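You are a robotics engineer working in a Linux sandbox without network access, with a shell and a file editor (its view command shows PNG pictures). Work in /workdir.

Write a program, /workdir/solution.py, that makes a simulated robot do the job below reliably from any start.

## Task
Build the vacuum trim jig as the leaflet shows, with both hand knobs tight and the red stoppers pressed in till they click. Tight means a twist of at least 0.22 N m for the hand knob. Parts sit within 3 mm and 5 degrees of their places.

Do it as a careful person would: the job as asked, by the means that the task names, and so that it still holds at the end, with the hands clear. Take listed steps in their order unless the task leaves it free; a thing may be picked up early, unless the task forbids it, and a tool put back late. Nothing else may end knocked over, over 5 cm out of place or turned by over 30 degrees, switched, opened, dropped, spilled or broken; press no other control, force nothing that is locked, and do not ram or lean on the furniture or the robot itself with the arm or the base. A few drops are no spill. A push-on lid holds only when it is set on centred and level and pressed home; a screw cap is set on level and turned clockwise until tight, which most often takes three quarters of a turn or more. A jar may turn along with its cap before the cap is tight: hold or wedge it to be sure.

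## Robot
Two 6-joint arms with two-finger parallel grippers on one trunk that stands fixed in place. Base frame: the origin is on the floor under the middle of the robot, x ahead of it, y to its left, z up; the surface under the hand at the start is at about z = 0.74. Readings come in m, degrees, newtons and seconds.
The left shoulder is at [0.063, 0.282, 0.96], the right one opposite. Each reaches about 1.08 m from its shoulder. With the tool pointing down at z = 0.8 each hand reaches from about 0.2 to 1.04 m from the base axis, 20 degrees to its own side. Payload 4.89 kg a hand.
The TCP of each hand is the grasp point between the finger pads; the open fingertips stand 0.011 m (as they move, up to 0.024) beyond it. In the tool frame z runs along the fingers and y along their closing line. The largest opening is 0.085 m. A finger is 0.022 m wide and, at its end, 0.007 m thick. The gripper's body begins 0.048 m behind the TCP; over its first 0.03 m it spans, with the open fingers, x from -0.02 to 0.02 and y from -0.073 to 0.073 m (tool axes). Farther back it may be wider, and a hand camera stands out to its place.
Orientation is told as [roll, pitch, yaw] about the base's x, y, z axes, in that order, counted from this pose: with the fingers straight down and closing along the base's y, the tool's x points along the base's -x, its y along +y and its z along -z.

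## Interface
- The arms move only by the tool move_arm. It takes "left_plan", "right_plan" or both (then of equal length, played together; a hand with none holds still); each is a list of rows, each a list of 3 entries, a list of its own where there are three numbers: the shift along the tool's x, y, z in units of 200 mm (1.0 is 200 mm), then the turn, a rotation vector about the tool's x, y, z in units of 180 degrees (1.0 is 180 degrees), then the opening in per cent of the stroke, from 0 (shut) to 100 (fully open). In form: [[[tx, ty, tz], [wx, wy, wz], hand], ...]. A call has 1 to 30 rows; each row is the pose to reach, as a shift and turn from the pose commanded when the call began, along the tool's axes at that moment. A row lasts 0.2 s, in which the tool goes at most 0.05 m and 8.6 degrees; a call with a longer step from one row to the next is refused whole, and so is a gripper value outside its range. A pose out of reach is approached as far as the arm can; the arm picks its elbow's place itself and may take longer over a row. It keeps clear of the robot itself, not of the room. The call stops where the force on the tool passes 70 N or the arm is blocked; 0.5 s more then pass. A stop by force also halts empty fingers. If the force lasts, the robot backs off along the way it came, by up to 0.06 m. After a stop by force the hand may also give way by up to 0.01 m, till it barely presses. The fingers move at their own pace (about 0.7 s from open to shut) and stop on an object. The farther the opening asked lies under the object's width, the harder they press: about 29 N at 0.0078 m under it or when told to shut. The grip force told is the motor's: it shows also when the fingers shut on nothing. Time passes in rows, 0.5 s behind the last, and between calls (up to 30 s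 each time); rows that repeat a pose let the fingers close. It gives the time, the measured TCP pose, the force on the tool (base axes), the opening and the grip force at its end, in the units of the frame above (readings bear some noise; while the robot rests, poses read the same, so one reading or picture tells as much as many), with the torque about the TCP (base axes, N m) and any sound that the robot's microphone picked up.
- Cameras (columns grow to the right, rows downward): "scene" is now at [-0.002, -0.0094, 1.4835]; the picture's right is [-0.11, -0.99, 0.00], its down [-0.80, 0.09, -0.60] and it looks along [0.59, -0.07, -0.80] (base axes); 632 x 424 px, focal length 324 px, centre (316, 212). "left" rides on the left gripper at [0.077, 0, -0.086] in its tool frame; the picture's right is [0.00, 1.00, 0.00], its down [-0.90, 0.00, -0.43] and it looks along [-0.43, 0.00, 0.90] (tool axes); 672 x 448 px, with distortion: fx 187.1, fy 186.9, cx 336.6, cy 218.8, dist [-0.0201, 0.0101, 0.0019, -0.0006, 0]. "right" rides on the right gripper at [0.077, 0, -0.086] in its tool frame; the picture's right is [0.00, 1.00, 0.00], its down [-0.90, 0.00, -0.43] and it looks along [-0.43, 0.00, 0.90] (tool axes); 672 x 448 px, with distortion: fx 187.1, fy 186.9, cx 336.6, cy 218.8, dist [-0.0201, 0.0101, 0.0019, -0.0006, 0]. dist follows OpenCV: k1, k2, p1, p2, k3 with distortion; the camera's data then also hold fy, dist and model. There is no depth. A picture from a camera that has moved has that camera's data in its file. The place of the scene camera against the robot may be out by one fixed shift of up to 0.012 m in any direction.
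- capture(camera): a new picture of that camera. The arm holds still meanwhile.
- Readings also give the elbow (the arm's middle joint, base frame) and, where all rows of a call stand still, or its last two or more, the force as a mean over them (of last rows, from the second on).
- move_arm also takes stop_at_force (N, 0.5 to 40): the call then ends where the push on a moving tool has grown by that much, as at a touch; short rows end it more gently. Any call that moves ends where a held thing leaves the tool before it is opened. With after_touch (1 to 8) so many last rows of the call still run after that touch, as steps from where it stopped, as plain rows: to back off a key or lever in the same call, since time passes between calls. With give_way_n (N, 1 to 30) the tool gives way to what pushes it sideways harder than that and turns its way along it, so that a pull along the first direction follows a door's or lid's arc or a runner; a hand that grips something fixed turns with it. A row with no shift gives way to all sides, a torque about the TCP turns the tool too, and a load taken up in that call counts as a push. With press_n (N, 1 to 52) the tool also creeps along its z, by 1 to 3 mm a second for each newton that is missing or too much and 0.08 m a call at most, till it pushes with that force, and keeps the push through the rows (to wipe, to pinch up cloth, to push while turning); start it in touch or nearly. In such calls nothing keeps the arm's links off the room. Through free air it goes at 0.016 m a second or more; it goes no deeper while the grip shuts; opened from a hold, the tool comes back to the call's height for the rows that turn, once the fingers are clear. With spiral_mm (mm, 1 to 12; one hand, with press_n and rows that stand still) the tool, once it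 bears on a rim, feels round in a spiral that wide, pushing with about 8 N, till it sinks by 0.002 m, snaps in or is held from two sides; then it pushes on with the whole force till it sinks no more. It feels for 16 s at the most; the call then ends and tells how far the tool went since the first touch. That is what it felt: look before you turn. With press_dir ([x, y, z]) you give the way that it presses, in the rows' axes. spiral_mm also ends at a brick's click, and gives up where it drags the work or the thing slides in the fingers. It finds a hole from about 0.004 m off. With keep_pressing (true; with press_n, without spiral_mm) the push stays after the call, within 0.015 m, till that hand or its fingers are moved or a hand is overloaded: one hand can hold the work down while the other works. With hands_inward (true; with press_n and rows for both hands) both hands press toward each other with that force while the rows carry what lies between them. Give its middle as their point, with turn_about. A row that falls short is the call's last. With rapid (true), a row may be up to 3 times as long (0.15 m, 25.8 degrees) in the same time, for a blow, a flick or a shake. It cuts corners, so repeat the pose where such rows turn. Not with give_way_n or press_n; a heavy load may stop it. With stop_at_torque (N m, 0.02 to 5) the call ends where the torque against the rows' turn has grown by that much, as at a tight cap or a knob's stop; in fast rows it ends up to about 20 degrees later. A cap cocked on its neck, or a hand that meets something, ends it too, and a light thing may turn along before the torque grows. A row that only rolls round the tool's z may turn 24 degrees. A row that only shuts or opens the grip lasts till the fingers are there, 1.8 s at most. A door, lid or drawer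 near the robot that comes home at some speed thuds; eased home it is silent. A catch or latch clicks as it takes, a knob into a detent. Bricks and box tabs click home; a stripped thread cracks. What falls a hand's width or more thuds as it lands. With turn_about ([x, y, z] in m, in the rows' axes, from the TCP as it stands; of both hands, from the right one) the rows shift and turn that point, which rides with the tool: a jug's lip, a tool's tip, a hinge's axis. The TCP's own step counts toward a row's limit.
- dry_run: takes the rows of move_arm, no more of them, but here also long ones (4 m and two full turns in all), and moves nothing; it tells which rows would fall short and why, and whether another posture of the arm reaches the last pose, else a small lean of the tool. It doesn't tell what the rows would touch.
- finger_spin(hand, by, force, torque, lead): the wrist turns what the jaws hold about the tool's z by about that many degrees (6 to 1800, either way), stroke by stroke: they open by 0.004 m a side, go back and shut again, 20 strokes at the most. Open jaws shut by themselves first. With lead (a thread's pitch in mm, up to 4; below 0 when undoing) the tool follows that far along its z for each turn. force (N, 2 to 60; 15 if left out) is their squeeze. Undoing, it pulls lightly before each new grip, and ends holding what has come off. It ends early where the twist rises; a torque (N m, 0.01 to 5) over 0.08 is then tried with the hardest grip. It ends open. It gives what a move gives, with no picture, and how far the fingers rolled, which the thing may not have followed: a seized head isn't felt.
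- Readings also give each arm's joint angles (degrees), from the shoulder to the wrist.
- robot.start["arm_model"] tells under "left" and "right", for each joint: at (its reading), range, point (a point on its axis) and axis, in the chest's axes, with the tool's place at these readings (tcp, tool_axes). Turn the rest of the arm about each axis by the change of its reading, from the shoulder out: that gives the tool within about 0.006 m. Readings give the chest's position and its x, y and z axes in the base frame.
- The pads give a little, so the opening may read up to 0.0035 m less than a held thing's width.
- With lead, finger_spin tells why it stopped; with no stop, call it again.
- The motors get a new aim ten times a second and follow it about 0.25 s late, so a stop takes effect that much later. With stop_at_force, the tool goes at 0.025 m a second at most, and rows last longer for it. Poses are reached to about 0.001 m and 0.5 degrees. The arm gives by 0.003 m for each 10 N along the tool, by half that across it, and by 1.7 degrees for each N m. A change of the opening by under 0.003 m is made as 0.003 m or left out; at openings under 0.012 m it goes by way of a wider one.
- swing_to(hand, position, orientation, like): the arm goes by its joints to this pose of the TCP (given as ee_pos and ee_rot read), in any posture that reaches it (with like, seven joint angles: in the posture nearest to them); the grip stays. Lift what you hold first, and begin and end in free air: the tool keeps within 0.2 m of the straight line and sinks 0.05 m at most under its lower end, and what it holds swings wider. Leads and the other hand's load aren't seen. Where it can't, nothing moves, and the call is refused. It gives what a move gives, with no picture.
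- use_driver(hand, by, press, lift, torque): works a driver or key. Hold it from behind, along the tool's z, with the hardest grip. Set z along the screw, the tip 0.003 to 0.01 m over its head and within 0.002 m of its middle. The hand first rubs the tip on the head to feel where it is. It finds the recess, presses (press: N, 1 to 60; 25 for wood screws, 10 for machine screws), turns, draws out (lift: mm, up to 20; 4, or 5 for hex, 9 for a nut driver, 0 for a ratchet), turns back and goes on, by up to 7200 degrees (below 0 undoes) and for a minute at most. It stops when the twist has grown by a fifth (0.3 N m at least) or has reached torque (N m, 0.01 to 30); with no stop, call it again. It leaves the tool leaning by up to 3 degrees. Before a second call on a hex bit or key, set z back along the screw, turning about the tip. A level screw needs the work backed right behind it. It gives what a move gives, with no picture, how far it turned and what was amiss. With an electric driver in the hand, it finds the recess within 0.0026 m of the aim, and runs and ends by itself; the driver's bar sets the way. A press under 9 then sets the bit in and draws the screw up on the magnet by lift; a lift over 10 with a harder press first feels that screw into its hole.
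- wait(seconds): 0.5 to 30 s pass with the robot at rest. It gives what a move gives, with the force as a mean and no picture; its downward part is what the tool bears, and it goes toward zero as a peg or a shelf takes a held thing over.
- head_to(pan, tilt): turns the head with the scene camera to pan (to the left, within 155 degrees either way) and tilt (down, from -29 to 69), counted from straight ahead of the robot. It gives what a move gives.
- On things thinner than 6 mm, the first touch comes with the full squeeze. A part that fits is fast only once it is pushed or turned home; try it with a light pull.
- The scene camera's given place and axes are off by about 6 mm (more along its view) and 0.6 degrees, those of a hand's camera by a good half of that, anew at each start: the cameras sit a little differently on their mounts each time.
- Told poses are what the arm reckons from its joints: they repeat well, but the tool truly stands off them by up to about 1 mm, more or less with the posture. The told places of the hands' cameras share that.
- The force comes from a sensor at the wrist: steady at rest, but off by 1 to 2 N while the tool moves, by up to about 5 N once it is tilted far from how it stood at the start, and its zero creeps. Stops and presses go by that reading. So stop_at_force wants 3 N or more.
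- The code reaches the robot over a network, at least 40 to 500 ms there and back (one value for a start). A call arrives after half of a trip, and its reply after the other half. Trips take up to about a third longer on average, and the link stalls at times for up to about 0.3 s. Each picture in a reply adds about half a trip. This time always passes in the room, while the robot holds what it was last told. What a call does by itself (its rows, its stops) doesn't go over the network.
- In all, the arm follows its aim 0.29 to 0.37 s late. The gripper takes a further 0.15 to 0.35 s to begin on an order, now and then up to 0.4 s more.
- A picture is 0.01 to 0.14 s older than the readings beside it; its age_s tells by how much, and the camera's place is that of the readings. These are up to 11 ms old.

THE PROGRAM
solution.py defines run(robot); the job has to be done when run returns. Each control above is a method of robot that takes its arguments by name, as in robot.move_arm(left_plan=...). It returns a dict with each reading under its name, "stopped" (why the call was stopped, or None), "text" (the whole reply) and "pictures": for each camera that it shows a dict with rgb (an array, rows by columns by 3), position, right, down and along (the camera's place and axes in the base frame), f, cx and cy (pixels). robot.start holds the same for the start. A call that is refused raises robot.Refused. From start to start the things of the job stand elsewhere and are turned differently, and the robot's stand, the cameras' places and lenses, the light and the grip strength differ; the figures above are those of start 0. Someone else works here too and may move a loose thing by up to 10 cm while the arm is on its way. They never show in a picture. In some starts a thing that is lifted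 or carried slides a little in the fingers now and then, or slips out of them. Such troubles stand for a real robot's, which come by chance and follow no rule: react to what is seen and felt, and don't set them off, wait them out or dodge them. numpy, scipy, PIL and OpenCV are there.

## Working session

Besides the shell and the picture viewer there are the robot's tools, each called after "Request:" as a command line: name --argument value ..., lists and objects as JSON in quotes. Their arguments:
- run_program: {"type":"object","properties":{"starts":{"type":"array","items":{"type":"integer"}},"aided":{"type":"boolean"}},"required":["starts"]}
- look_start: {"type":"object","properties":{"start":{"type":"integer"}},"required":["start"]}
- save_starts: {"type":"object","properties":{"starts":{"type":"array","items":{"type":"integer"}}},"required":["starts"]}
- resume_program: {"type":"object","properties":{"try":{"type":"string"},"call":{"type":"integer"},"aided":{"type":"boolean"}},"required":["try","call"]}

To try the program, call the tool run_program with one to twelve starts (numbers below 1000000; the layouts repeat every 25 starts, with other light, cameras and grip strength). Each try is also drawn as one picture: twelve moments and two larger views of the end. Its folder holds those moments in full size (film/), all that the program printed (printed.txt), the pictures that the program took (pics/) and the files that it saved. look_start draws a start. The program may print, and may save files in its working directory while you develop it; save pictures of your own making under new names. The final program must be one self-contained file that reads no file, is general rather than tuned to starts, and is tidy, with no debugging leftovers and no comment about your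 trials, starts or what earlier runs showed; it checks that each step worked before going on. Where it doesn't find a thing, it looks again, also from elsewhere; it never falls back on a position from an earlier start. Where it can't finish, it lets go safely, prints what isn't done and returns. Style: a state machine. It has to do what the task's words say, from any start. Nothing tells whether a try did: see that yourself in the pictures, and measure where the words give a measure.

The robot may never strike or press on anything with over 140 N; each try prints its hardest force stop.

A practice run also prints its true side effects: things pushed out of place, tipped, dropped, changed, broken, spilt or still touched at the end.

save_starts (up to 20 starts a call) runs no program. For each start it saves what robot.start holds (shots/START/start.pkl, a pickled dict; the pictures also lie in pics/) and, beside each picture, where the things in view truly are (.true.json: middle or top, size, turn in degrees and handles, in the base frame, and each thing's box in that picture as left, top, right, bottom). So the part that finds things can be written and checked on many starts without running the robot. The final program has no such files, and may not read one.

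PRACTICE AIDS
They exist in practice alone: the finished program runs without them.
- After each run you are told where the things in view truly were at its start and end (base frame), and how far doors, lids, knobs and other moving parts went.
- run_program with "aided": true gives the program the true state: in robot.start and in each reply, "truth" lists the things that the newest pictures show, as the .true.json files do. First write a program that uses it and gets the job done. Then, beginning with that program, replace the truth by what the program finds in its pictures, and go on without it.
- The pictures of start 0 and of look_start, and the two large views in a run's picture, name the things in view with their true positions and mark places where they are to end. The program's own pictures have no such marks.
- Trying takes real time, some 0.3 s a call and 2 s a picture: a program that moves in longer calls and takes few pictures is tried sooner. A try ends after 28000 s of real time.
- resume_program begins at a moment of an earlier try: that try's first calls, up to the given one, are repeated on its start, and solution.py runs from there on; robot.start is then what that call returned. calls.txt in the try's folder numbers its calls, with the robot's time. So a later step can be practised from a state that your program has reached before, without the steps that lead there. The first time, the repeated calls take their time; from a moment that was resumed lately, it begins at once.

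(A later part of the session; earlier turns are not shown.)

```bash
cd /workdir; cat src/j_job.py
```

```text
# ---------------------------------------------------------------- the leaflet

class Step:
    """A step of the leaflet: a kind of part and its seats on the base (x, y, z in mm, and yaw).

    The part meets its guides when it is entry mm over its seat, and may be let go up to drop mm over it.
    It meets them at the points that lie span from its middle, and its hosts are the parts that guide it.
    """

    def __init__(self, kind, seats, entry, drop=0, span=(0, 0), hosts=()):
        self.kind, self.entry, self.drop, self.hosts = kind, entry * MM, drop * MM, hosts
        self.seats = [flat_pose(x * MM, y * MM, z * MM, yaw) for x, y, z, yaw in seats]
        self.guides = np.outer((-MM, MM), (*span, 0))


def pair(x, y, z):
    return [(-x, y, z, 0), (x, y, z, 0)]


LEAFLET = [Step('ball', pair(153, -66, 11), 14, 9), Step('bushing', pair(153, 66, 9.5), 15.5, 6),
           Step('long wall', [(0, 52, 17, 180), (0, -52, 17, 0)], 8, 2, (130, 0)),
           Step('hose wall', [(115, 0, 25, 0)], 55, 0, (0, 48), ['long wall']),
           Step('baffle', [(0, 0, 25, 0)], 55, 0, (0, 48), ['long wall']),
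           Step('plain wall', [(-115, 0, 25, 0)], 55, 0, (0, 48), ['long wall']),
           Step('gasket', [(0, 0, 80, 0)], 33, 13, (80, 0)), Step('nest', [(0, 0, 84, 0)], 29, 0, (80, 0)),
           Step('ring', pair(80, 0, 96), 17, 12), Step('knob', pair(80, 0, 106), 7),
           Step('dowel', pair(28, 0, 100), 12, 3, hosts=['nest']), Step('stopper', pair(62, -32, 87), 9, 3, hosts=['nest']),
           Step('crown', [(0, 0, 112, 0)], 22, 0, (28, 0), ['dowel'])]
PITCH, TIGHT = 0.00125, 0.31    # the studs' thread, and the twist in N m that a knob is given


# ---------------------------------------------------------------- what is where

IN_HAND = spread((0.002, 0.0003, 0.002), (0.7, 5, 0.5))
IN_SEAT = spread((0.001, 0.001, 0.0003), (0.2, 0.2, 0.5))
PUT_DOWN = spread((0.005, 0.005, 0.0005), (0.3, 0.3, 4))
SEEN_ANEW = spread((0.005, 0.005, 0.0005), (0.06, 0.06, 2))
IN_SIGHT, FAINT = 0.42, 0.24    # the least share of its edges that a close view shows of a thing, and of a small dull one


class Bench:
    """The jig as far as it is built, and all else that lies on the bench."""

    def __init__(self, base, scene):
        self.base, self.built, self.loose = base, [base], []
        self.open_seats = [(step, seat) for step in LEAFLET for seat in step.seats]
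        self.seats = {}         # for each built part: its pose on the base as the leaflet has it
        self.last = {}          # for each kind: how the part lay that was lost last
        self.hints = []         # spots that want a close look
        self.doubted = []       # lost parts that may yet stand where they were
        self.refuted = []       # parts that were not found again where they had been seen
        self.put_down = None    # a part that has not been looked at since it left the hand
        self.cramped = set()    # parts that no grasp was found for
        self.set_frame(scene)

    def set_frame(self, scene):
        """The bench's frame lies under the base, with its front towards the robot."""
        self.frame = self.base.pose @ flat_pose(0, 0, 0, 180 * (self.base.pose[0, 1] < 0))
        self.fixtures = [find_leaflet(scene, self.frame)]

    def things(self, but=None):
        return [thing for thing in self.built + self.fixtures + self.loose if thing is not but]

    def obstacles(self, but=None):
        """What the hands keep clear of; the backdrop gives way as far as a part lies within it, or needs more room."""
        depth = max([apply(inverse(self.frame), thing.corners)[:, 1].max() for thing in self.loose if thing is but], default=0)
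        depth = np.clip(depth - 0.2, 0, 0.07) + 0.03 * (but in self.cramped)
        return self.things(but) + self.doubted + [Thing('backdrop', self.frame @ pose((0, depth, 0)))]

    def step_for(self, part):
        return next((step for step, _ in self.open_seats if step.kind == part.kind), None)

    def foreseen(self, part):
        """The parts that are to be built in before a part's turn comes, as they will stand then."""
        earlier = takewhile(lambda entry: entry[0].kind != part.kind, self.open_seats)
        return [Thing(step.kind, self.base.pose @ seat) for step, seat in earlier]

    def region(self, half, front, back):
        return Region(self.frame, (-half, half), (front, back))

    def round_about(self, point, half):
        """The part of the bench's working area that lies round a point."""
        x, y, _ = apply(inverse(self.frame), point)
        return Region(self.frame, np.clip((x - half, x + half), -0.54, 0.54), np.clip((y - half, y + half), -0.285, 0.235))

    def missing(self):
        wanted = Counter(['rack'] + [step.kind for step, _ in self.open_seats])
        return list((wanted - Counter(thing.kind for thing in self.loose)).elements())

    def lose(self, part, surely=False):
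        """Takes a part to lie at an unknown place near the one where it was last."""
        note('LOST', part.kind)  #D
        self.loose.remove(part)
        if not surely:
            self.doubted.append(part)
            self.refuted.append(part)
        self.last[part.kind] = part.pose
        self.hints.append(part.middle)

    def recognise(self, views, region, close):
        """Drops the things that have left a region, and adds the missing ones that lie there."""
        self.regain_jig(views, region)
        for thing in [thing for thing in self.loose if region.holds(thing.middle)]:
            others = self.things(thing)
            if has_gone(views, thing, others):
                self.lose(thing)
            elif thing is self.put_down:
                was = thing.pose  #D
                refine(views, [thing], PUT_DOWN, WIDE, others)
                thing.pose = way_round(views, thing, [thing.kind], {thing.kind: thing.pose}, others)[1].pose
                note('put down', thing.kind, gap(was, thing.pose), 'edges %.2f' % Rating(views, thing, others).edges)  #D
        self.doubted, self.put_down = [], None
        before = len(self.loose)  #D
        wanted = views, self.missing(), self.things(), region.widened(0.06)
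        large = find_fallen(*wanted, self.last) if close else find_large(*wanted)
        if len(self.fixtures) == 1:
            self.fixtures += [Thing('rest', shifted(thing.pose, -0.014 * UP)) for thing in large if thing.kind == 'gasket']
        self.loose += large
        small = [kind for kind in self.missing() if kind in SMALL]
        self.loose += find_small(views, small, self.things(), region, self.refuted)
        for t in self.loose[before:]: note('found', t.kind, apply(inverse(self.frame), t.middle) * 1e3, 'tilt %.0f' % angle_between(t.pose[:3, 2], UP))  #D
        self.hints = self.hints if self.missing() else []
        note('missing', self.missing())  #D
        keep('survey', views, self.things())  #D

    def move_jig(self, T):
        """Takes the base to stand at a new pose, with all that is built on it."""
        change = flat_pose(*T[:2, 3], TABLE, yaw_of(T)) @ inverse(self.base.pose)
        for thing in self.built:
            thing.pose = change @ thing.pose

    def regain_jig(self, views, region):
        """Finds the jig anew, by its topmost flat part, if the views show that it has been moved."""
        top = [thing for thing in self.built if thing.kind in ('base', 'gasket', 'nest')][-1]
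        probe = Thing(top.kind, top.pose)
        if has_gone(views, probe, self.things(top)):
            foot = top.pose[2, 3] - TABLE
            level = foot + {'base': 0.025, 'gasket': 0.004, 'nest': 0.012}[top.kind]
            found = [thing for rating, thing in find_flat(views, [top.kind], pose(foot * UP), level, region.widened(0.15), 2, [])
                     if rating.borne_out and gap(thing.pose, top.pose)[1] < 90]
            probe = found[0] if found else top
            note('JIG MOVED', gap(probe.pose, top.pose))  #D
        self.move_jig(probe.pose @ inverse(top.pose) @ self.base.pose)

    def jig_in(self, view):
        """The length of the jig's edges that a view should show, and the share of them that it does show."""
        ratings = [Rating([view], thing, self.things(thing)) for thing in self.built if thing.kind not in SMALL]
        length = sum(rating.length for rating in ratings)
        return length, sum(rating.length * rating.edges for rating in ratings) / max(length, 1)

    def sight_jig(self, view):
        """Follows the jig; gives the base's pose as this view shows it, which takes in the arm's own error here."""
        group, before = [Thing(thing.kind, thing.pose) for thing in self.built], self.base.pose
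        refine([view], group, SEEN_ANEW, WIDE, self.fixtures + self.loose)
        self.move_jig(group[0].pose)
        length, share = self.jig_in(view)
        D = inverse(before) @ group[0].pose; note('base seen', D[:3, 3] * 1e3, np.degrees(rotvec(D[:3, :3])), 'length %.0f edges %.2f' % (length, share))  #D
        if length > 100 and share < 0.35:
            self.move_jig(before)
            raise Upset('the jig is not where it was')
        return group[0].pose

    def sight_seat(self, view, step, seat):
        """The pose that a part is to take, going by the base and by the parts that guide it."""
        seen = self.sight_jig(view)
        jig = flat_pose(*seen[:3, 3], yaw_of(seen))
        goal = flat_pose(*apply(seen, seat[:3, 3]), yaw_of(seen @ seat))
        planned, actual = [], []
        for host in self.built:
            if host.kind in step.hosts:
                meant = jig @ self.seats[host]
                found = Thing(host.kind, seen @ inverse(self.base.pose) @ host.pose)
                refine([view], [found], IN_SEAT, NEAR, self.things(host), found.pose[:3, :3])
                guide = np.clip(apply(inverse(meant), goal[:3, 3] + step.entry * UP),
                                host.shape.corners.min(0), host.shape.corners.max(0))
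                planned.append(apply(meant, guide)[:2])
                actual.append(apply(found.pose, guide)[:2])
                note('  host', host.kind, (actual[-1] - planned[-1]) @ jig[:2, :2] * 1e3, 'edges %.2f' % Rating([view], found, self.things(host)).edges)  #D
        if planned:
            lines = [complex(*(points[-1] - points[0])) for points in (actual, planned)]
            goal = twisted(goal, np.r_[np.mean(actual, 0) - np.mean(planned, 0), 0, 0, 0,
                                       np.angle(lines[0] * lines[1].conjugate())], goal[:3, 3])
        return goal

    def fallen_into_seat(self, views):
        """A lost part that the views show in a seat that is to be filled next, and that seat; or None."""
        step, things = self.open_seats[0][0], self.things()
        if step.kind in self.missing() and step.kind != 'knob':
            views = [view.discounting(things) for view in views]
            for seat in [seat for mine, seat in self.open_seats if mine is step]:
                part = Thing(step.kind, self.base.pose @ seat)
                refine(views, [part], IN_SEAT, NEAR, things)
                rating = Rating(views, part, things)
                if rating.edges > IN_SIGHT and rating.length > 25:
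                    return part, seat

    def build_in(self, part, seat, meant):
        self.loose.remove(part)
        self.built.append(part)
        self.seats[part], self.refuted = meant, []
        self.open_seats = [entry for entry in self.open_seats if entry[1] is not seat]


def set_on(kind, T, goal):
    """The pose at a goal that a part at a pose takes with the least turn."""
    if kind in ROUND + ('knob',):
        if kind in TWO_ENDED and T[2, 2] < 0:
            goal = goal @ pose(2 * SHAPES[kind].middle, turn('x', 180))
        return pose(goal[:3, 3], aligning(T[:3, 2], goal[:3, 2]) @ T[:3, :3])
    return min(symmetric(kind, goal), key=lambda S: gap(S, T)[1])


def held_pose(view, part, others):
    """The pose of a part between the pads: as it was, unless the view clearly shows that it has slid or swung."""
    small = part.kind in SMALL
    view, clear = (view.discounting(others), 0.6) if small else (view, IN_SIGHT)
    axes, swing = view.tool[:3, :3], min(0.006 / part.shape.radius, 0.2)

    def attempt(slide, reaches):
        x, z, pitch = slide
        trial = Thing(part.kind, twisted(part.pose, np.r_[axes @ (x, 0, z), pitch * axes[:, 1]], apply(view.tool, (0, 0, 0.012))))
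        refine([view], [trial], IN_HAND, reaches, others, axes)
        distance, angle = gap(trial.pose, part.pose)
        return Rating([view], trial, others).edges - 5 * distance - angle / 400, trial.pose

    worth, T = attempt((0, 0, 0), NEAR)
    note('held %.2f' % worth)  #D
    if worth > clear:
        return T
    slides = product((-0.01, -0.005, 0, 0.005, 0.01), (-0.004, 0, 0.004, 0.009), np.arange(-3, 4) * swing)
    best, T = max((attempt(slide, (5, 3, 1.8, 1.4)) for slide in slides), key=lambda entry: entry[0])
    note('SLID? %.2f -> %.2f' % (worth, best), gap(T, part.pose))  #D
    return T if best > max(clear, worth + 0.12) else part.pose
```

```bash
cd /workdir; sed -n 1,290p src/k_job.py
```

```text
# ---------------------------------------------------------------- the job

PATIENCE = 20    # setbacks in a row after which the job is given up
TRIAL_OFFSETS = [np.zeros(2)] * 2 + [reach * np.array([np.cos(a), np.sin(a)]) for reach in (0.0006, 0.0012)
                                     for a in np.radians((0, 180, 90, 270, 45, 225, 135, 315))]
TRIAL_TURNS = (0, 0, 0.17, -0.17, 0)


class Job:
    """The state machine: each state is a method that returns the next one, or None at the end."""

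    def __init__(self, robot):
        self.robot, self.arms = robot, [Arm(robot, hand) for hand in HANDS]
        self.scene = self.bench = self.arm = self.failure = None
        self.step = self.part = self.transfer = self.seat = self.drop = self.goal = self.shelf = None
        self.grip = self.stroke_start = self.idle_torque = None
        self.views, self.unclicked, self.within_reach, self.snags = [], [], set(), Counter()
        self.setbacks = self.doubts = self.knocks = self.scans = self.trials = self.strokes = 0

    def run(self, state):
        while state:
            for arm in self.arms:
                arm.headroom = self.headroom(state)
            checkpoint(self, state)  #D
            try:
                state = state()
            except (Upset, self.robot.Refused) as upset:
                note('UPSET', upset)  #D
                state = self.recover if self.setback(str(upset)) < 2 * PATIENCE else None
        if self.failure:
            undone = self.bench.open_seats if self.bench else [(step, None) for step in LEAFLET]
            print(f'Not done ({self.failure}):', ', '.join(step.kind for step, _ in undone))

    def setback(self, why, weight=1):
        self.setbacks += weight
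        note('SETBACK', self.setbacks, why)  #D
        if self.setbacks > PATIENCE:
            self.failure = self.failure or why
        return self.setbacks

    # ---- moving and looking

    def headroom(self, state):
        """How high the hands keep over known things: a part that is lost, or that they ran into, may lie on top."""
        missing = set(self.bench.missing()) if self.scans and state in (self.search, self.survey) else set()
        return max(0.085 * bool(missing - set(SMALL)), 0.04 * bool(missing), 0.03 * min(self.knocks, 4))

    def obstacles(self, but=None):
        return self.bench.obstacles(but) if self.bench else []

    def take_over(self, arm):
        """Makes an arm the working one; the other goes out of its way."""
        if self.arm not in (None, arm):
            self.go(self.arm.home)
        self.arm = arm

    def go(self, goal):
        self.arm.travel(goal, self.obstacles(self.arm.load))

    def look_at(self, point, height, slant, arms=None, **wishes):
        """A new view of a point by a hand camera, in a list that is empty if there is no place for one."""
        if self.arm and self.arm.headroom:
            self.arm.open_wide(self.obstacles())
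        ways = [(*arm.viewpoint(point, height, slant, self.obstacles(), **wishes), arm) for arm in arms or self.arms]
        _, tool, arm = min(ways, key=lambda way: way[0] + 1.2 * (way[2] is not self.arm))
        if tool is None:
            return []
        self.take_over(arm)
        self.go(tool)
        return [arm.look()]

    def look_round(self, point, count, height):
        views = []
        for _ in range(count):
            views += self.look_at(point, point[2] + height, 20, earlier=views)
        return views

    def scan(self, arm):
        """Views of all of the bench that is nearest to an arm, from other places at each scan."""
        views, aside = [], 0.065 * (self.scans % 2)
        for k, x in enumerate(np.arange(-0.39 - aside, 0.46, 0.13)):
            for y in (-0.2, -0.04, 0.13)[::(-1) ** k]:
                point = apply(self.bench.frame, (x, y - aside / 2, 0))
                if arm is min(self.arms, key=lambda arm: np.linalg.norm((point - arm.kinematics.shoulder)[:2])):
                    views += self.look_at(point, TABLE + 0.15, 6, [arm])
        return views

    # ---- states: getting to know the bench

    def find_base(self):
        for arm in self.arms:
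            self.take_over(arm)
        self.go(self.arm.home)
        self.arm = None
        zone = Region(pose(TABLE * UP), (0.25, 1.15), (-0.85, 0.85))
        for head in (None, (0, 50), (25, 45), (-25, 45)):
            if head:
                self.robot.head_to(pan=head[0], tilt=head[1])
            self.scene = View(self.robot.capture(camera='scene')['pictures']['scene'], Camera())
            self.scene.camera.balance([self.scene], zone.points(0.02).reshape(-1, 3))
            guesses = find_flat([self.scene], ['base'], np.eye(4), 0.025, zone, 3, [])
            if guesses and guesses[0][0].borne_out:
                self.bench = Bench(guesses[0][1], self.scene)
                return self.calibrate_cameras
        self.failure = 'the base was not found'
        return self.finish

    def calibrate_cameras(self):
        """Finds the base exactly, and by it the places of the hands' cameras; each then scans its side."""
        bench, base = self.bench, self.bench.base
        self.arms = [arm for arm in self.arms if np.linalg.norm((base.middle - arm.kinematics.shoulder)[:2]) < 0.97]
        self.views, rough = [], base.pose
        for arm in self.arms:
            self.take_over(arm)
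            views = []
            for x, spin in ((0, 0), (0.1, 120), (0, 60), (0, -60), (-0.1, -120)):
                views += self.look_at(apply(bench.frame, (x, -0.03, 0)), TABLE + 0.16, 6, [arm], spins=[spin])
            arm.camera.balance(views, bench.region(0.45, -0.26, 0.2).points(0.02).reshape(-1, 3))
            guesses = find_flat(views[:1], ['base'], np.eye(4), 0.025, bench.region(0.28, -0.2, 0.2), 2, [])
            if not guesses:
                raise Upset('a hand camera does not show the base')
            calibrate(views, [guesses[0][1]], (20, 15, 11, 8, 6, 4, 3, 2, 1.4, 1.4))
            turns = [Thing('base', guesses[0][1].pose @ flat_pose(0, 0, 0, yaw)) for yaw in (0, 180)]
            base.pose = max(turns, key=lambda thing: Rating(views, thing).evidence).pose
            note('mount', (inverse(CAMERA_MOUNT) @ arm.camera.mount)[:3, 3] * 1e3, 'base', base.pose[:3, 3] * 1e3, yaw_of(base.pose), Rating(views, base).edges)  #D
            if Rating(views, base).edges < IN_SIGHT:
                arm.camera = Camera()
                raise Upset('a hand camera could not be calibrated')
            if arm is self.arms[0]:
                alike = min((thing.pose for thing in turns), key=lambda T: gap(T, rough)[1])
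                self.scene.tool = alike @ inverse(rough) @ self.scene.tool
                bench.set_frame(self.scene)
            self.views += views + self.scan(arm)
        return self.survey

    def survey(self):
        """Finds the parts in a scan of the bench; where some are missing, notes the spots that want a closer look."""
        views = self.views or [view for arm in self.arms for view in self.scan(arm)]
        self.views, self.scans = [], self.scans + 1
        bench, region = self.bench, self.bench.round_about(self.bench.base.middle, 1)
        bench.recognise(views, region, close=False)
        if bench.missing():
            fresh = [view.discounting(bench.things()) for view in views]
            bench.hints = [T[:3, 3] for kind, T in bench.last.items() if kind in bench.missing()]
            bench.hints += loose_spots(fresh, bench.things(), region, len(bench.missing()) + 3 * self.scans)
        return self.choose

    def search(self):
        """Looks closely round a spot where something may have changed."""
        spot = self.bench.hints.pop(0)
        spot = np.r_[spot[:2], top_of(self.bench.built, spot[None])[0] + 0.015]
        note('search', apply(inverse(self.bench.frame), spot) * 1e3)  #D
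        views = self.look_round(spot, 3, 0.08)
        if views and (found := self.bench.fallen_into_seat(views)):
            self.part, self.seat = found
            note('IN ITS SEAT', self.part.kind)  #D
            self.bench.loose.append(self.part)
            self.bench.doubted = []
            return self.verify
        if views:
            self.bench.recognise(views, self.bench.round_about(spot, 0.14), close=True)
        return self.choose

    # ---- states: taking a part

    def choose(self):
        if self.failure or not self.bench.open_seats:
            return self.finish
        if self.bench.hints:
            return self.search
        if self.unclicked:
            return self.press
        kind = self.bench.open_seats[0][0].kind
        mine = [thing for thing in self.bench.loose if self.shut_in(thing)] or [t for t in self.bench.loose if t.kind == kind]
        if not mine:
            self.setback(f'no {kind} was found', 3)
            return self.survey
        self.part = min(mine, key=lambda thing: self.snags[thing] + gap(thing.pose, self.bench.base.pose)[0])
        self.step = self.bench.step_for(self.part)
        return self.inspect if self.part.kind in SMALL else self.plan

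    def shut_in(self, part):
        """Whether the jig will have grown to keep the hands from a part when its turn comes: it is then moved early."""
        bench = self.bench
        if part in self.within_reach or not bench.step_for(part) or not bench.foreseen(part):
            return False
        fixed = [thing for thing in self.obstacles(part) if thing not in bench.loose]
        costs = (Stop(face_grasps(part.kind), symmetric(part.kind, part.pose), 0, self.arms, fixed + more).cost.min()
                 for more in (bench.foreseen(part), []))
        if self.snags[part] < 2 and (then := next(costs)) > 5 and then > next(costs) + 4:
            return True
        self.within_reach.add(part)
        return False

    def inspect(self):
        """Close looks at a small part, for what it is and just how it lies."""
        bench, part, others = self.bench, self.part, self.bench.things(self.part)
        upright = part.pose[2, 2] > 0.999
        views = [view.discounting(others) for view in self.look_round(part.middle, 2 if upright else 3, 0.06)]
        if not views:
            return self.plan
        guesses = [settled(views, Thing(part.kind, part.pose.copy()), others)]
        if not upright or guesses[0].rating.edges < 0.6:
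            guesses += identify(views, part.middle, sorted({step.kind for step, _ in bench.open_seats} & set(SMALL)), others)
        best = max(guesses, key=lambda guess: guess.worth * (1 if guess.thing.kind == part.kind else 0.7))
        note('inspect', part.kind, 'moved %.1f %.1f' % (np.linalg.norm(part.middle - best.thing.middle) * 1e3, angle_between(part.pose[:3, 2], best.thing.pose[:3, 2])), 'tilt %.0f' % angle_between(best.thing.pose[:3, 2], UP), ' '.join('%s %.0f/%.2f' % (g.thing.kind, g.worth, g.rating.edges) for g in guesses))  #D
        keep('inspect', views, others + [best.thing])  #D
        if best.worth > 12 and best.thing.kind == part.kind:
            part.pose = best.thing.pose
            return self.plan
        self.setback(f'the {part.kind} is not where it was')
        for thing in [part] + [t for t in bench.loose if t.kind == best.thing.kind != part.kind and best.worth > 12]:
            self.bench.lose(thing)
        return self.choose

    def plan(self):
        """Picks the arm, the grasp and the seat; or a place to put the part down, where one grasp won't do."""
        bench, part, step, obstacles = self.bench, self.part, self.step, self.obstacles(self.part)
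        screwed = part.kind == 'knob'
        drops = np.arange({'gasket': 0.004, 'long wall': 0.002}.get(part.kind, 0), step.drop + 1e-4, 0.003)
        ends = [(seat, drop, T) for mine, seat in bench.open_seats if mine is step for drop in drops
                for T in symmetric(part.kind, shifted(bench.base.pose @ seat, drop * UP), screwed) if T[2, 2] > 0]
        source = Stop(face_grasps(part.kind), symmetric(part.kind, part.pose), 0, self.arms, obstacles)
        early, obstacles = bench.foreseen(part), obstacles + bench.foreseen(part)
        target = Stop(face_grasps(part.kind), np.array([end[2] for end in ends]), [150 * end[1] for end in ends],
                      self.arms, obstacles, screwed)
        self.transfer = Transfer(source, target)
        self.seat, self.drop, _ = ends[self.transfer.choice]
        cost, region = np.inf if early else self.transfer.cost, bench.region(0.42, -0.225, 0.2)
        if cost > 7 and np.isfinite(source.cost.min() + target.cost.min()):
            leg, whole = relay_transfer(part.kind, source, target, self.arms, obstacles, region)
            if whole < cost:
                self.transfer, self.seat, cost = leg, None, whole
        if cost > 14 and part.kind in SMALL and np.isfinite(target.cost.min()) and source.cost.min() > 4:
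            leg = pinch_transfer(part, self.arms, self.obstacles(part), region)
            if leg and leg.cost + 10 < cost:
                self.transfer, self.seat, cost = leg, None, leg.cost
        way = self.transfer
        note('plan', part.kind, way.arm.hand, 'cost %.1f' % cost, 'tilts %.0f %.0f' % tuple(angle_between((T @ way.grasp)[:3, 2], -UP) for T in (way.start, way.end)), 'w', way.grasps.width, 'seat', 'ASIDE %.0f' % angle_between(way.end[:3, 2], UP) if self.seat is None else self.seat[:3, 3] * 1e3, 'drop', self.drop)  #D
        if np.isfinite(cost):
            part.pose = way.start
            return self.fetch
        self.snags[part] += 1
        if part in bench.cramped:
            return self.drag
        bench.cramped.add(part)
        return self.choose

    def drag(self):
        """Draws a part that the fingers can't get round into the open, with the shut fingertips on its top."""
        bench, part = self.bench, self.part
        self.setback(f'the hand finds no way to take the {part.kind}', 2)
        movable = [thing for thing in bench.loose if thing.kind != 'rack']
        way = drag_transfer(part, self.arms, self.obstacles(part), movable, bench.region(0.45, -0.225, 0.2))
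        if way and np.isfinite(way.cost):
            arm, shift = way.arm, (way.end - way.start)[:3, 3]
            note('DRAG', part.kind, arm.hand, shift * 1e3, 'cost %.1f' % way.cost)  #D
            self.take_over(arm)
            arm.opening = 0
            self.go(shifted(way.start @ way.grasp, 0.012 * UP))
            if arm.lower(0.03, (0.002, 1), 4):
                rows = paced([arm.aim, shifted(arm.aim, shift)], (0.01, 1))
                arm.play(rows, press_n=7, press_dir=(-arm.aim[2, :3]).tolist())
                part.pose = way.end
            arm.move(shifted(arm.aim, 0.045 * UP))
        bench.lose(part)
        return self.choose

    def widest_opening(self, tool, width):
        """The widest opening round a part that keeps the fingers clear of its neighbours."""
        for space in np.arange(WIDEST_GAP, LEAST_GAP, -0.001):
            if hand_room(self.arm, *hand_hull(width, width + 2 * space), tool[None], self.obstacles(self.part))[0] > 0.002:
                return width + 2 * space
        return width + 2 * LEAST_GAP

    def fetch(self):
        part, way, arm, others = self.part, self.transfer, self.transfer.arm, self.bench.things(self.part)
        self.take_over(arm)
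        arm.opening = self.widest_opening(part.pose @ way.grasp, way.grasps.width)
        self.go(backed_off(part.pose @ way.grasp, 0.045))
        view, before = arm.look().discounting(others), part.pose
        refine([view], [part], NUDGED, NEAR, others)
        rating = Rating([view], part, others)
        note('fetch', part.kind, 'moved %.1f %.1f' % (gap(before, part.pose)[0] * 1e3, gap(before, part.pose)[1]), 'edges %.2f colour %.2f len %.0f' % (rating.edges, rating.colour, rating.length))  #D
        keep('fetch', [view], self.bench.things())  #D
        if rating.length > 10 and rating.edges < (FAINT if part.kind in SMALL else IN_SIGHT) - 0.05 * self.doubts:
            self.doubts += 1
            self.setback(f'the {part.kind} is not where it was')
```

```bash
cd /workdir; sed -n 290,560p src/k_job.py; cat src/y_dev.py
```

```text
            self.setback(f'the {part.kind} is not where it was')
            self.bench.lose(part)
            return self.choose
        tool = part.pose @ way.grasp
        if not arm.feel([backed_off(tool, 0.03), tool], SLOW, 6):
            arm.play([0])
            note('gripped %.1f for %.1f' % (arm.width * 1e3, way.grasps.width * 1e3), arm.reading[arm.hand + '_grip_force'])  #D
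            if max(way.grasps.width - way.grasps.leeway, 0.004) < arm.width < way.grasps.width + 0.0025:
                self.grip = arm.width
                arm.load, arm.hold = part, pose((inverse(arm.tool) @ tool)[:3, 3] * (1, 0, 1)) @ inverse(way.grasp)
                self.shelf = way.end if self.seat is None else None
                return self.set_aside if self.seat is None else self.carry
        arm.shunned.append(tool)
        self.snags[part] += 1
        self.setback(f'the fingers did not get hold of the {part.kind}')
        self.let_go()
        self.bench.hints.append(part.middle)
        return self.choose

    def check_hold(self, view):
        """Measures how the part sits between the fingers."""
        arm, part, others = self.arm, self.part, self.bench.things(self.part)
        if arm.width < self.grip - 0.004:
            raise Upset(f'the {part.kind} has left the fingers')
        part.pose = held_pose(view, part, others)
        note('hold', (inverse(view.tool) @ part.pose - arm.hold)[:3, 3] * 1e3, np.degrees(rotvec((inverse(view.tool) @ part.pose)[:3, :3] @ arm.hold[:3, :3].T)))  #D
        arm.hold = inverse(view.tool) @ part.pose
        keep('hold', [view], self.bench.things())  #D

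    def let_go(self):
        arm = self.arm
        opening = self.widest_opening(arm.tool, round(arm.width + 0.001, 3))
        arm.load = None
        arm.play([opening, *paced([arm.aim, backed_off(arm.aim, 0.045)], GENTLE)], rapid=True)

    def set_aside(self):
        """Puts the part down on the bench: where the plan says, or else wherever the present hold allows."""
        arm, part, obstacles = self.arm, self.part, self.obstacles(self.part)
        self.setback(f'the {part.kind} had to be put down too often')
        if self.shelf is None:
            self.shelf = way_down(arm, self.transfer.grasps, self.transfer.start, obstacles, self.bench.region(0.42, -0.225, 0.2))
        self.go(shifted(self.shelf, 0.025 * UP) @ inverse(arm.hold))
        self.check_hold(arm.look())
        tool = self.shelf @ inverse(arm.hold)
        if not arm.kinematics.reaches(tool) or hand_room(arm, *hand_hull(arm.width, arm.width), tool[None], obstacles)[0] < -0.001:
            tool = shifted(arm.aim, -0.025 * UP)
        arm.feel([shifted(tool, 0.012 * UP), shifted(tool, -0.001 * UP)], (0.003, 3), 4)
        note('aside', part.kind, 'foot %.1f' % ((part.corners[:, 2].min() - TABLE) * 1e3), arm.force)  #D
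        self.let_go()
        part.pose = shifted(part.pose, (top_of(obstacles, part.middle[None])[0] - part.corners[:, 2].min()) * UP)
        self.shelf = None
        if part.kind not in SMALL:
            self.bench.hints.append(part.middle)
            self.bench.put_down = part
        return self.choose

    # ---- states: fitting a part

    def tool_for(self, goal, height):
        """The tool's pose that holds the part at a height over a goal."""
        return shifted(set_on(self.part.kind, self.part.pose, goal), height * UP) @ inverse(self.arm.hold)

    def height_over(self, goal):
        """How far the highest point of the part's foot stands over its seat."""
        corners = self.part.corners
        foot = corners[(corners - self.part.middle) @ self.part.pose[:3, 2] * np.sign(self.part.pose[2, 2])
                       < -self.part.shape.middle[2] + 0.001]
        return foot[:, 2].max() - goal[2, 3]

    def carry(self):
        self.go(shifted(self.transfer.end, (self.step.entry - self.drop + 0.012) * UP) @ inverse(self.arm.hold))
        return self.aim

    def aim(self):
        """Brings the part right over its seat; after tries that failed, a little to one side after another."""
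        arm, part, step, bench = self.arm, self.part, self.step, self.bench
        view = arm.look()
        self.check_hold(view)
        if bench.jig_in(view)[0] < 60:
            arm.move(shifted(arm.aim, bench.frame[:3, :3] @ (0, -0.08, 0.01)))
            view = arm.look()
        self.goal = bench.sight_seat(view, step, self.seat)
        offset = TRIAL_OFFSETS[self.trials % len(TRIAL_OFFSETS)] * (2 if part.kind == 'knob' else 1)
        tool = self.tool_for(self.goal @ flat_pose(*offset, 0, TRIAL_TURNS[self.trials % len(TRIAL_TURNS)]), step.entry + 0.002)
        low = self.tool_for(self.goal, min(self.drop + 0.004, step.entry - 0.003))
        if not arm.kinematics.reaches(low) or hand_room(arm, *hand_hull(arm.width, arm.width), low[None], self.obstacles(part))[0] < -0.001:
            note('BAD HOLD')  #D
            return self.set_aside
        if gap(arm.aim, tool)[0] > 0.02 or gap(arm.aim, tool)[1] > 4:
            arm.move(shifted(tool, 0.012 * UP))
        if part.kind in SMALL and not self.trials and arm.feel([tool], (0.003, 2), 4):
            note('HANGS LOW %.1f' % ((arm.tool[2, 3] - tool[2, 3]) * 1e3))  #D
            arm.hold = inverse(arm.tool) @ shifted(part.pose, (step.entry - self.height_over(self.goal)) * UP)
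            part.pose = arm.tool @ arm.hold
            return self.withdraw
        arm.settle(tool, step.guides + (part.pose[2, 2] < 0) * 2 * part.shape.middle)
        return self.thread if part.kind == 'knob' else self.insert

    def insert(self):
        """Feels the part into its guides, and on to its seat. One that catches on a rim swings in the fingers."""
        arm, part, step, goal = self.arm, self.part, self.step, self.goal
        rep = lambda tag: note(tag, 'part off', (inverse(goal) @ part.pose)[:3, 3] * 1e3, np.degrees(rotvec((inverse(goal) @ part.pose)[:3, :3])), 'F', arm.force, 'T', arm.torque)  #D
        rep('over')  #D
        arm.lower(self.height_over(goal) - max(step.entry - 0.004, self.drop), CREEP, 4)
        rep('entered')  #D
        if step.entry > 0.02 and self.height_over(goal) < step.entry - 0.001:
            self.check_hold(arm.look())
            note('entry height %.1f' % (self.height_over(goal) * 1e3))  #D
        if self.height_over(goal) < step.entry - 0.001:
            arm.lower(self.height_over(goal) - self.drop, (0.003, 1), 8)
            rep('home')  #D
            self.check_hold(arm.look())
            note('height %.1f' % (self.height_over(goal) * 1e3))  #D
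            if self.height_over(goal) < step.entry - 0.002:
                return self.draw_near if part.kind == 'nest' else self.release
        return self.withdraw

    def withdraw(self):
        note('RETRY', self.part.kind)  #D
        way = self.goal[2, 3] + self.step.entry + 0.008 - self.part.corners[:, 2].min()
        self.arm.move(shifted(self.arm.aim, way * UP), SLOW)
        self.trials += 1
        if self.trials > 2 * len(TRIAL_OFFSETS):
            self.failure = f'the {self.part.kind} does not go in'
        return self.set_aside if self.failure or self.trials % 7 == 0 else self.aim

    def draw_near(self):
        """Slides the jig by its nest, a little, if a hand could not stand upright over one of the studs."""
        bench = self.bench
        tools = [pose(apply(bench.base.pose, seat[:3, 3] + 0.055 * UP), FINGERS_DOWN)
                 for step, seat in bench.open_seats if step.kind == 'knob']
        others = [thing for thing in self.obstacles(self.part) if thing not in bench.built]
        shift = shift_into_reach(bench.base, bench.frame[:3, 3], np.array(tools), self.arms, others)
        note('shift', shift * 1e3)  #D
        if shift.any():
            before = self.arm.tool
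            self.arm.feel([shifted(self.arm.aim, shift)], (0.003, 1), 30)
            bench.move_jig(self.arm.tool @ inverse(before) @ bench.base.pose)
        return self.release

    def stroke(self, degrees, pace, **options):
        """Turns the hand about the stud, clockwise, and follows the thread down."""
        shares = np.linspace(0, 1, int(np.ceil(abs(degrees) / pace)) + 1)[1:]
        return self.arm.play([shifted(turned_about(self.arm.aim, self.goal[:3, 3], -share * degrees),
                                      -share * degrees / 360 * PITCH * UP) for share in shares], **options)

    def thread(self):
        """Sets the knob on its stud and gives it half a turn; a light pull tells whether the thread has taken."""
        arm = self.arm
        free, self.idle_torque = arm.force[2], arm.torque[2]
        arm.lower(0.007, CREEP, 4)
        note('touch', (inverse(self.goal) @ self.part.pose)[:3, 3] * 1e3)  #D
        grip = shifted(self.goal, (self.step.entry - 0.0007) * UP) @ self.transfer.grasp
        self.stroke_start, self.strokes = shifted(arm.aim, (grip[2, 3] - arm.aim[2, 3]) * UP), 1
        self.stroke(180, 8, press_n=4, press_dir=(-arm.aim[2, :3]).tolist())
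        down = arm.aim
        arm.move(shifted(down, 0.005 * UP), CREEP)
        note('pull %.1f' % (arm.force[2] - free))  #D
        if arm.force[2] - free < -3:
            arm.play([shifted(down, 0.001 * UP)])
            return self.tighten
        arm.move(shifted(arm.aim, 0.006 * UP))
        self.stroke(-180, 15, rapid=True)
        self.trials += 1
        return self.withdraw

    def tighten(self):
        """A half turn from a new grip; once the twist rises, small steps till the knob is tight."""
        arm, part = self.arm, self.part
        start = shifted(self.stroke_start, -min(self.strokes * PITCH / 2, 0.006) * UP)

        def turned():
            return (yaw_of(start) - yaw_of(arm.aim) + 45) % 360 - 45

        arm.load = None
        back = [turned_about(arm.aim, self.goal[:3, 3], share * turned()) for share in np.arange(1, 10) / 10]
        arm.play([KNOB_SWING, *back, start, start, 0], rapid=True)
        if abs(arm.width - self.transfer.grasps.width) > 0.004:
            raise Upset('the knob has left its stud')
        self.strokes += 1
        twists = [0]
        if self.stroke(180 - turned(), 15, stop_at_torque=0.16, rapid=True):
            while turned() < 174 and max(twists) < TIGHT and len(twists) < 30:
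                self.stroke(6, 6)
                twists.append(arm.torque[2] - self.idle_torque)
                if len(twists) > 4 and max(twists[:-3]) > max(0.26, max(twists[-3:]) - 0.005):
                    twists.append(TIGHT)
        note('stroke', self.strokes, 'turned %.0f' % turned(), np.array(twists), 'twist %.2f' % (arm.torque[2] - self.idle_torque), arm.force, 'w %.1f' % (arm.width * 1e3))  #D
        part.pose = set_on('knob', arm.tool @ arm.hold, self.goal)
        if max(twists) >= TIGHT:
            return self.release
        if self.strokes > 18:
            raise Upset('the knob does not get tight')
        return self.tighten

    def release(self):
        self.let_go()
        return self.verify

    def verify(self):
        """Checks that the part sits in its seat; if not, it counts as loose again. A knob has shown it by its twist."""
        bench, part, others = self.bench, self.part, self.bench.things(self.part)
        small, views = part.kind in SMALL, []
        for second in (False, True):
            for view in self.look_round(part.middle, 1, 0.07) if second else [self.arm.look()]:
                seen = bench.sight_jig(view)
                views.append(view.discounting(others) if small else view)
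                meant = set_on(part.kind, part.pose, seen @ self.seat)
                free, level = Thing(part.kind, meant), Thing(part.kind, meant)
                refine(views[-1:], [free], spread(0.002, 1.5), NEAR, others)
                refine(views[-1:], [level], IN_SEAT, NEAR, others)
                rating = Rating(views[-1:], free, others)
                note('SEATED', part.kind, (free.pose - meant)[:3, 3] @ seen[:3, :3] * 1e3, np.degrees(rotvec(free.pose[:3, :3] @ meant[:3, :3].T)), 'level', (level.pose - meant)[:3, 3] @ seen[:3, :3] * 1e3, 'edges %.2f colour %.2f' % (rating.edges, rating.colour))  #D
                keep('seated', [view], others + [free])  #D
                in_place = rating.edges > (FAINT if small else IN_SIGHT) and max(np.divide(gap(free.pose, meant), (0.0027, 4))) < 1
                if in_place or part.kind == 'knob':
                    part.pose = bench.base.pose @ inverse(seen) @ (level.pose if rating.edges > IN_SIGHT else meant)
                    bench.build_in(part, self.seat, inverse(seen) @ meant)
                    self.setbacks = self.doubts = self.knocks = self.trials = 0
                    self.unclicked += [part] * (part.kind == 'stopper')
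                    return self.choose
        self.setback(f'the {part.kind} does not sit in its seat')
        refine(views, [part], FREE, WIDE, others)
        if Rating(views, part, others).edges < IN_SIGHT:
            self.bench.lose(part)
        return self.choose

    def press(self):
        """Pushes a stopper home with the shut fingertips till it is heard to click."""
        arm, stopper = self.arm, self.unclicked[0]
        tool = press_pose(arm, stopper, self.obstacles(stopper))
        arm.opening = 0
        self.go(shifted(tool, 0.01 * UP))
        arm.feel([shifted(tool, -0.016 * UP)], (0.002, 1), min(32 + 4 * self.setbacks, 40))
        note('press height %.1f' % ((arm.tool[2, 3] - tool[2, 3]) * 1e3), arm.force, 'tilt %.0f' % angle_between(tool[:3, 2], -UP))  #D
        if any(sound in arm.reading['text'].partition('heard')[2] for sound in ('snap', 'click')):
            self.unclicked.remove(stopper)
            self.setbacks = 0
        else:
            self.setback('a stopper does not click', 4)
        arm.move(shifted(tool, 0.03 * UP))
        return self.choose

    # ---- states: troubles, and the end

    def recover(self):
        """After a knock, a slip or a surprise: the hand draws back, and that place is looked at anew."""
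        arm = self.arm
        if arm is None:
            return self.finish if self.failure else self.find_base
        if arm.load and arm.width < self.grip - 0.004:
            self.bench.lose(arm.load, surely=True)
            arm.load = None
        elif self.scans:
            self.bench.hints.append(arm.tool[:3, 3])
            self.knocks += bool(arm.reading['stopped'])
        if not arm.load:
            arm.opening = min(arm.width + 0.006, STROKE)
        arm.move(backed_off(arm.aim, 0.04), SLOW)
        self.shelf = None
        return self.set_aside if arm.load else self.choose if self.scans or self.failure else self.find_base

    def finish(self):
        if self.arm:
            self.go(self.arm.home)


# ---------------------------------------------------------------- development harness
import builtins, pickle, time, glob, os, traceback, resource
np.set_printoptions(precision=2, suppress=True, linewidth=200)
_log = open('log.txt', 'w'); _t0 = time.time(); builtins.print('   0.0 began', time.ctime(), file=_log); _P = [None]
def note(*a):
    builtins.print('%6.1f' % (_P[0].clock if _P[0] else 0), *a, file=_log, flush=True)
_KNOWN = ('clock', 'left_', 'right_', 'chest', 'head pan', 'truth')
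def extra(r):
    return ' / '.join(l for l in r['text'].split('\n') if l.strip() and not l.startswith(_KNOWN) and 'joints allow' not in l and l != r['stopped'])[:400]
class Proxy:
    def __init__(s, robot):
        s.r = robot; s.start = robot.start; s.Refused = robot.Refused; s.calls = 0; s.clock = robot.start['clock']; s.truth = robot.start.get('truth'); s.pics = 0
    def __getattr__(s, name):
        f = getattr(s.r, name)
        def call(**k):
            s.calls += 1; r = f(**k); s.clock = r.get('clock', s.clock); s.truth = r.get('truth') or s.truth
            return r
        return call
class _Pickler(pickle.Pickler):
    def persistent_id(s, o):
        if isinstance(o, type) and globals().get(o.__name__) is o and o.__module__ == Thing.__module__: return ('class', o.__name__)
        if isinstance(o, Shape): return ('shape', [k for k in SHAPES if SHAPES[k] is o][0])
        if isinstance(o, Proxy): return ('robot', 0)
        if isinstance(o, np.ndarray) and o.dtype == np.float32 and o.shape[:2] == (448, 672): return ('none', 0)
class _Unpickler(pickle.Unpickler):
    def persistent_load(s, p):
        return globals()[p[1]] if p[0] == 'class' else SHAPES[p[1]] if p[0] == 'shape' else _P[0] if p[0] == 'robot' else None
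def dump(o, f):
    with open(f, 'wb') as h: _Pickler(h).dump(o)
def undump(f):
    import gc
    o = _Unpickler(open(f, 'rb')).load()
    for v in gc.get_objects():
        if isinstance(v, View) and v.__dict__.get('smooth', 0) is None: del v.__dict__['smooth']
    return o
def checkpoint(job, state):
    p = _P[0]; note('== %s call %d real %.0f cpu %.0f mem %.0f' % (state.__name__, p.calls, time.time() - _t0, time.process_time(), resource.getrusage(0).ru_maxrss / 1e3), getattr(job.part, 'kind', ''))
    if state.__name__ in SAVE_AT: dump((job, state.__name__, p.calls), 'state_%04d_%.1f.pkl' % (p.calls, p.clock))
def keep(tag, views, things):
    p = _P[0]; dump((views, things), 'see_%04d_%s.pkl' % (p.calls, tag))
SAVE_AT = ('choose', 'carry', 'recover')
def run(robot):
    p = _P[0] = Proxy(robot)
    try:
        if p.clock > 0:
            start = os.getcwd().split('_start')[-1]
            note('resume', os.getcwd(), p.clock); f = min(sorted(glob.glob('/workdir/runs/*_start%s/state_*.pkl' % start))[::-1], key=lambda f: abs(float(f[:-4].split('_')[-1]) - p.clock))
            job, name, p.calls = undump(f); note('resumed', f)
            if abs(float(f[:-4].split('_')[-1]) - p.clock) > 1:
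                for a in job.arms: a.reading = p.start; a.aim = a.tool
            if 'patch' in globals(): name = patch(job) or name
            job.run(getattr(job, name))
        else:
            job = Job(p)
            job.run(job.find_base)
    except Exception:
        note(traceback.format_exc()); print(traceback.format_exc()[-700:])
```

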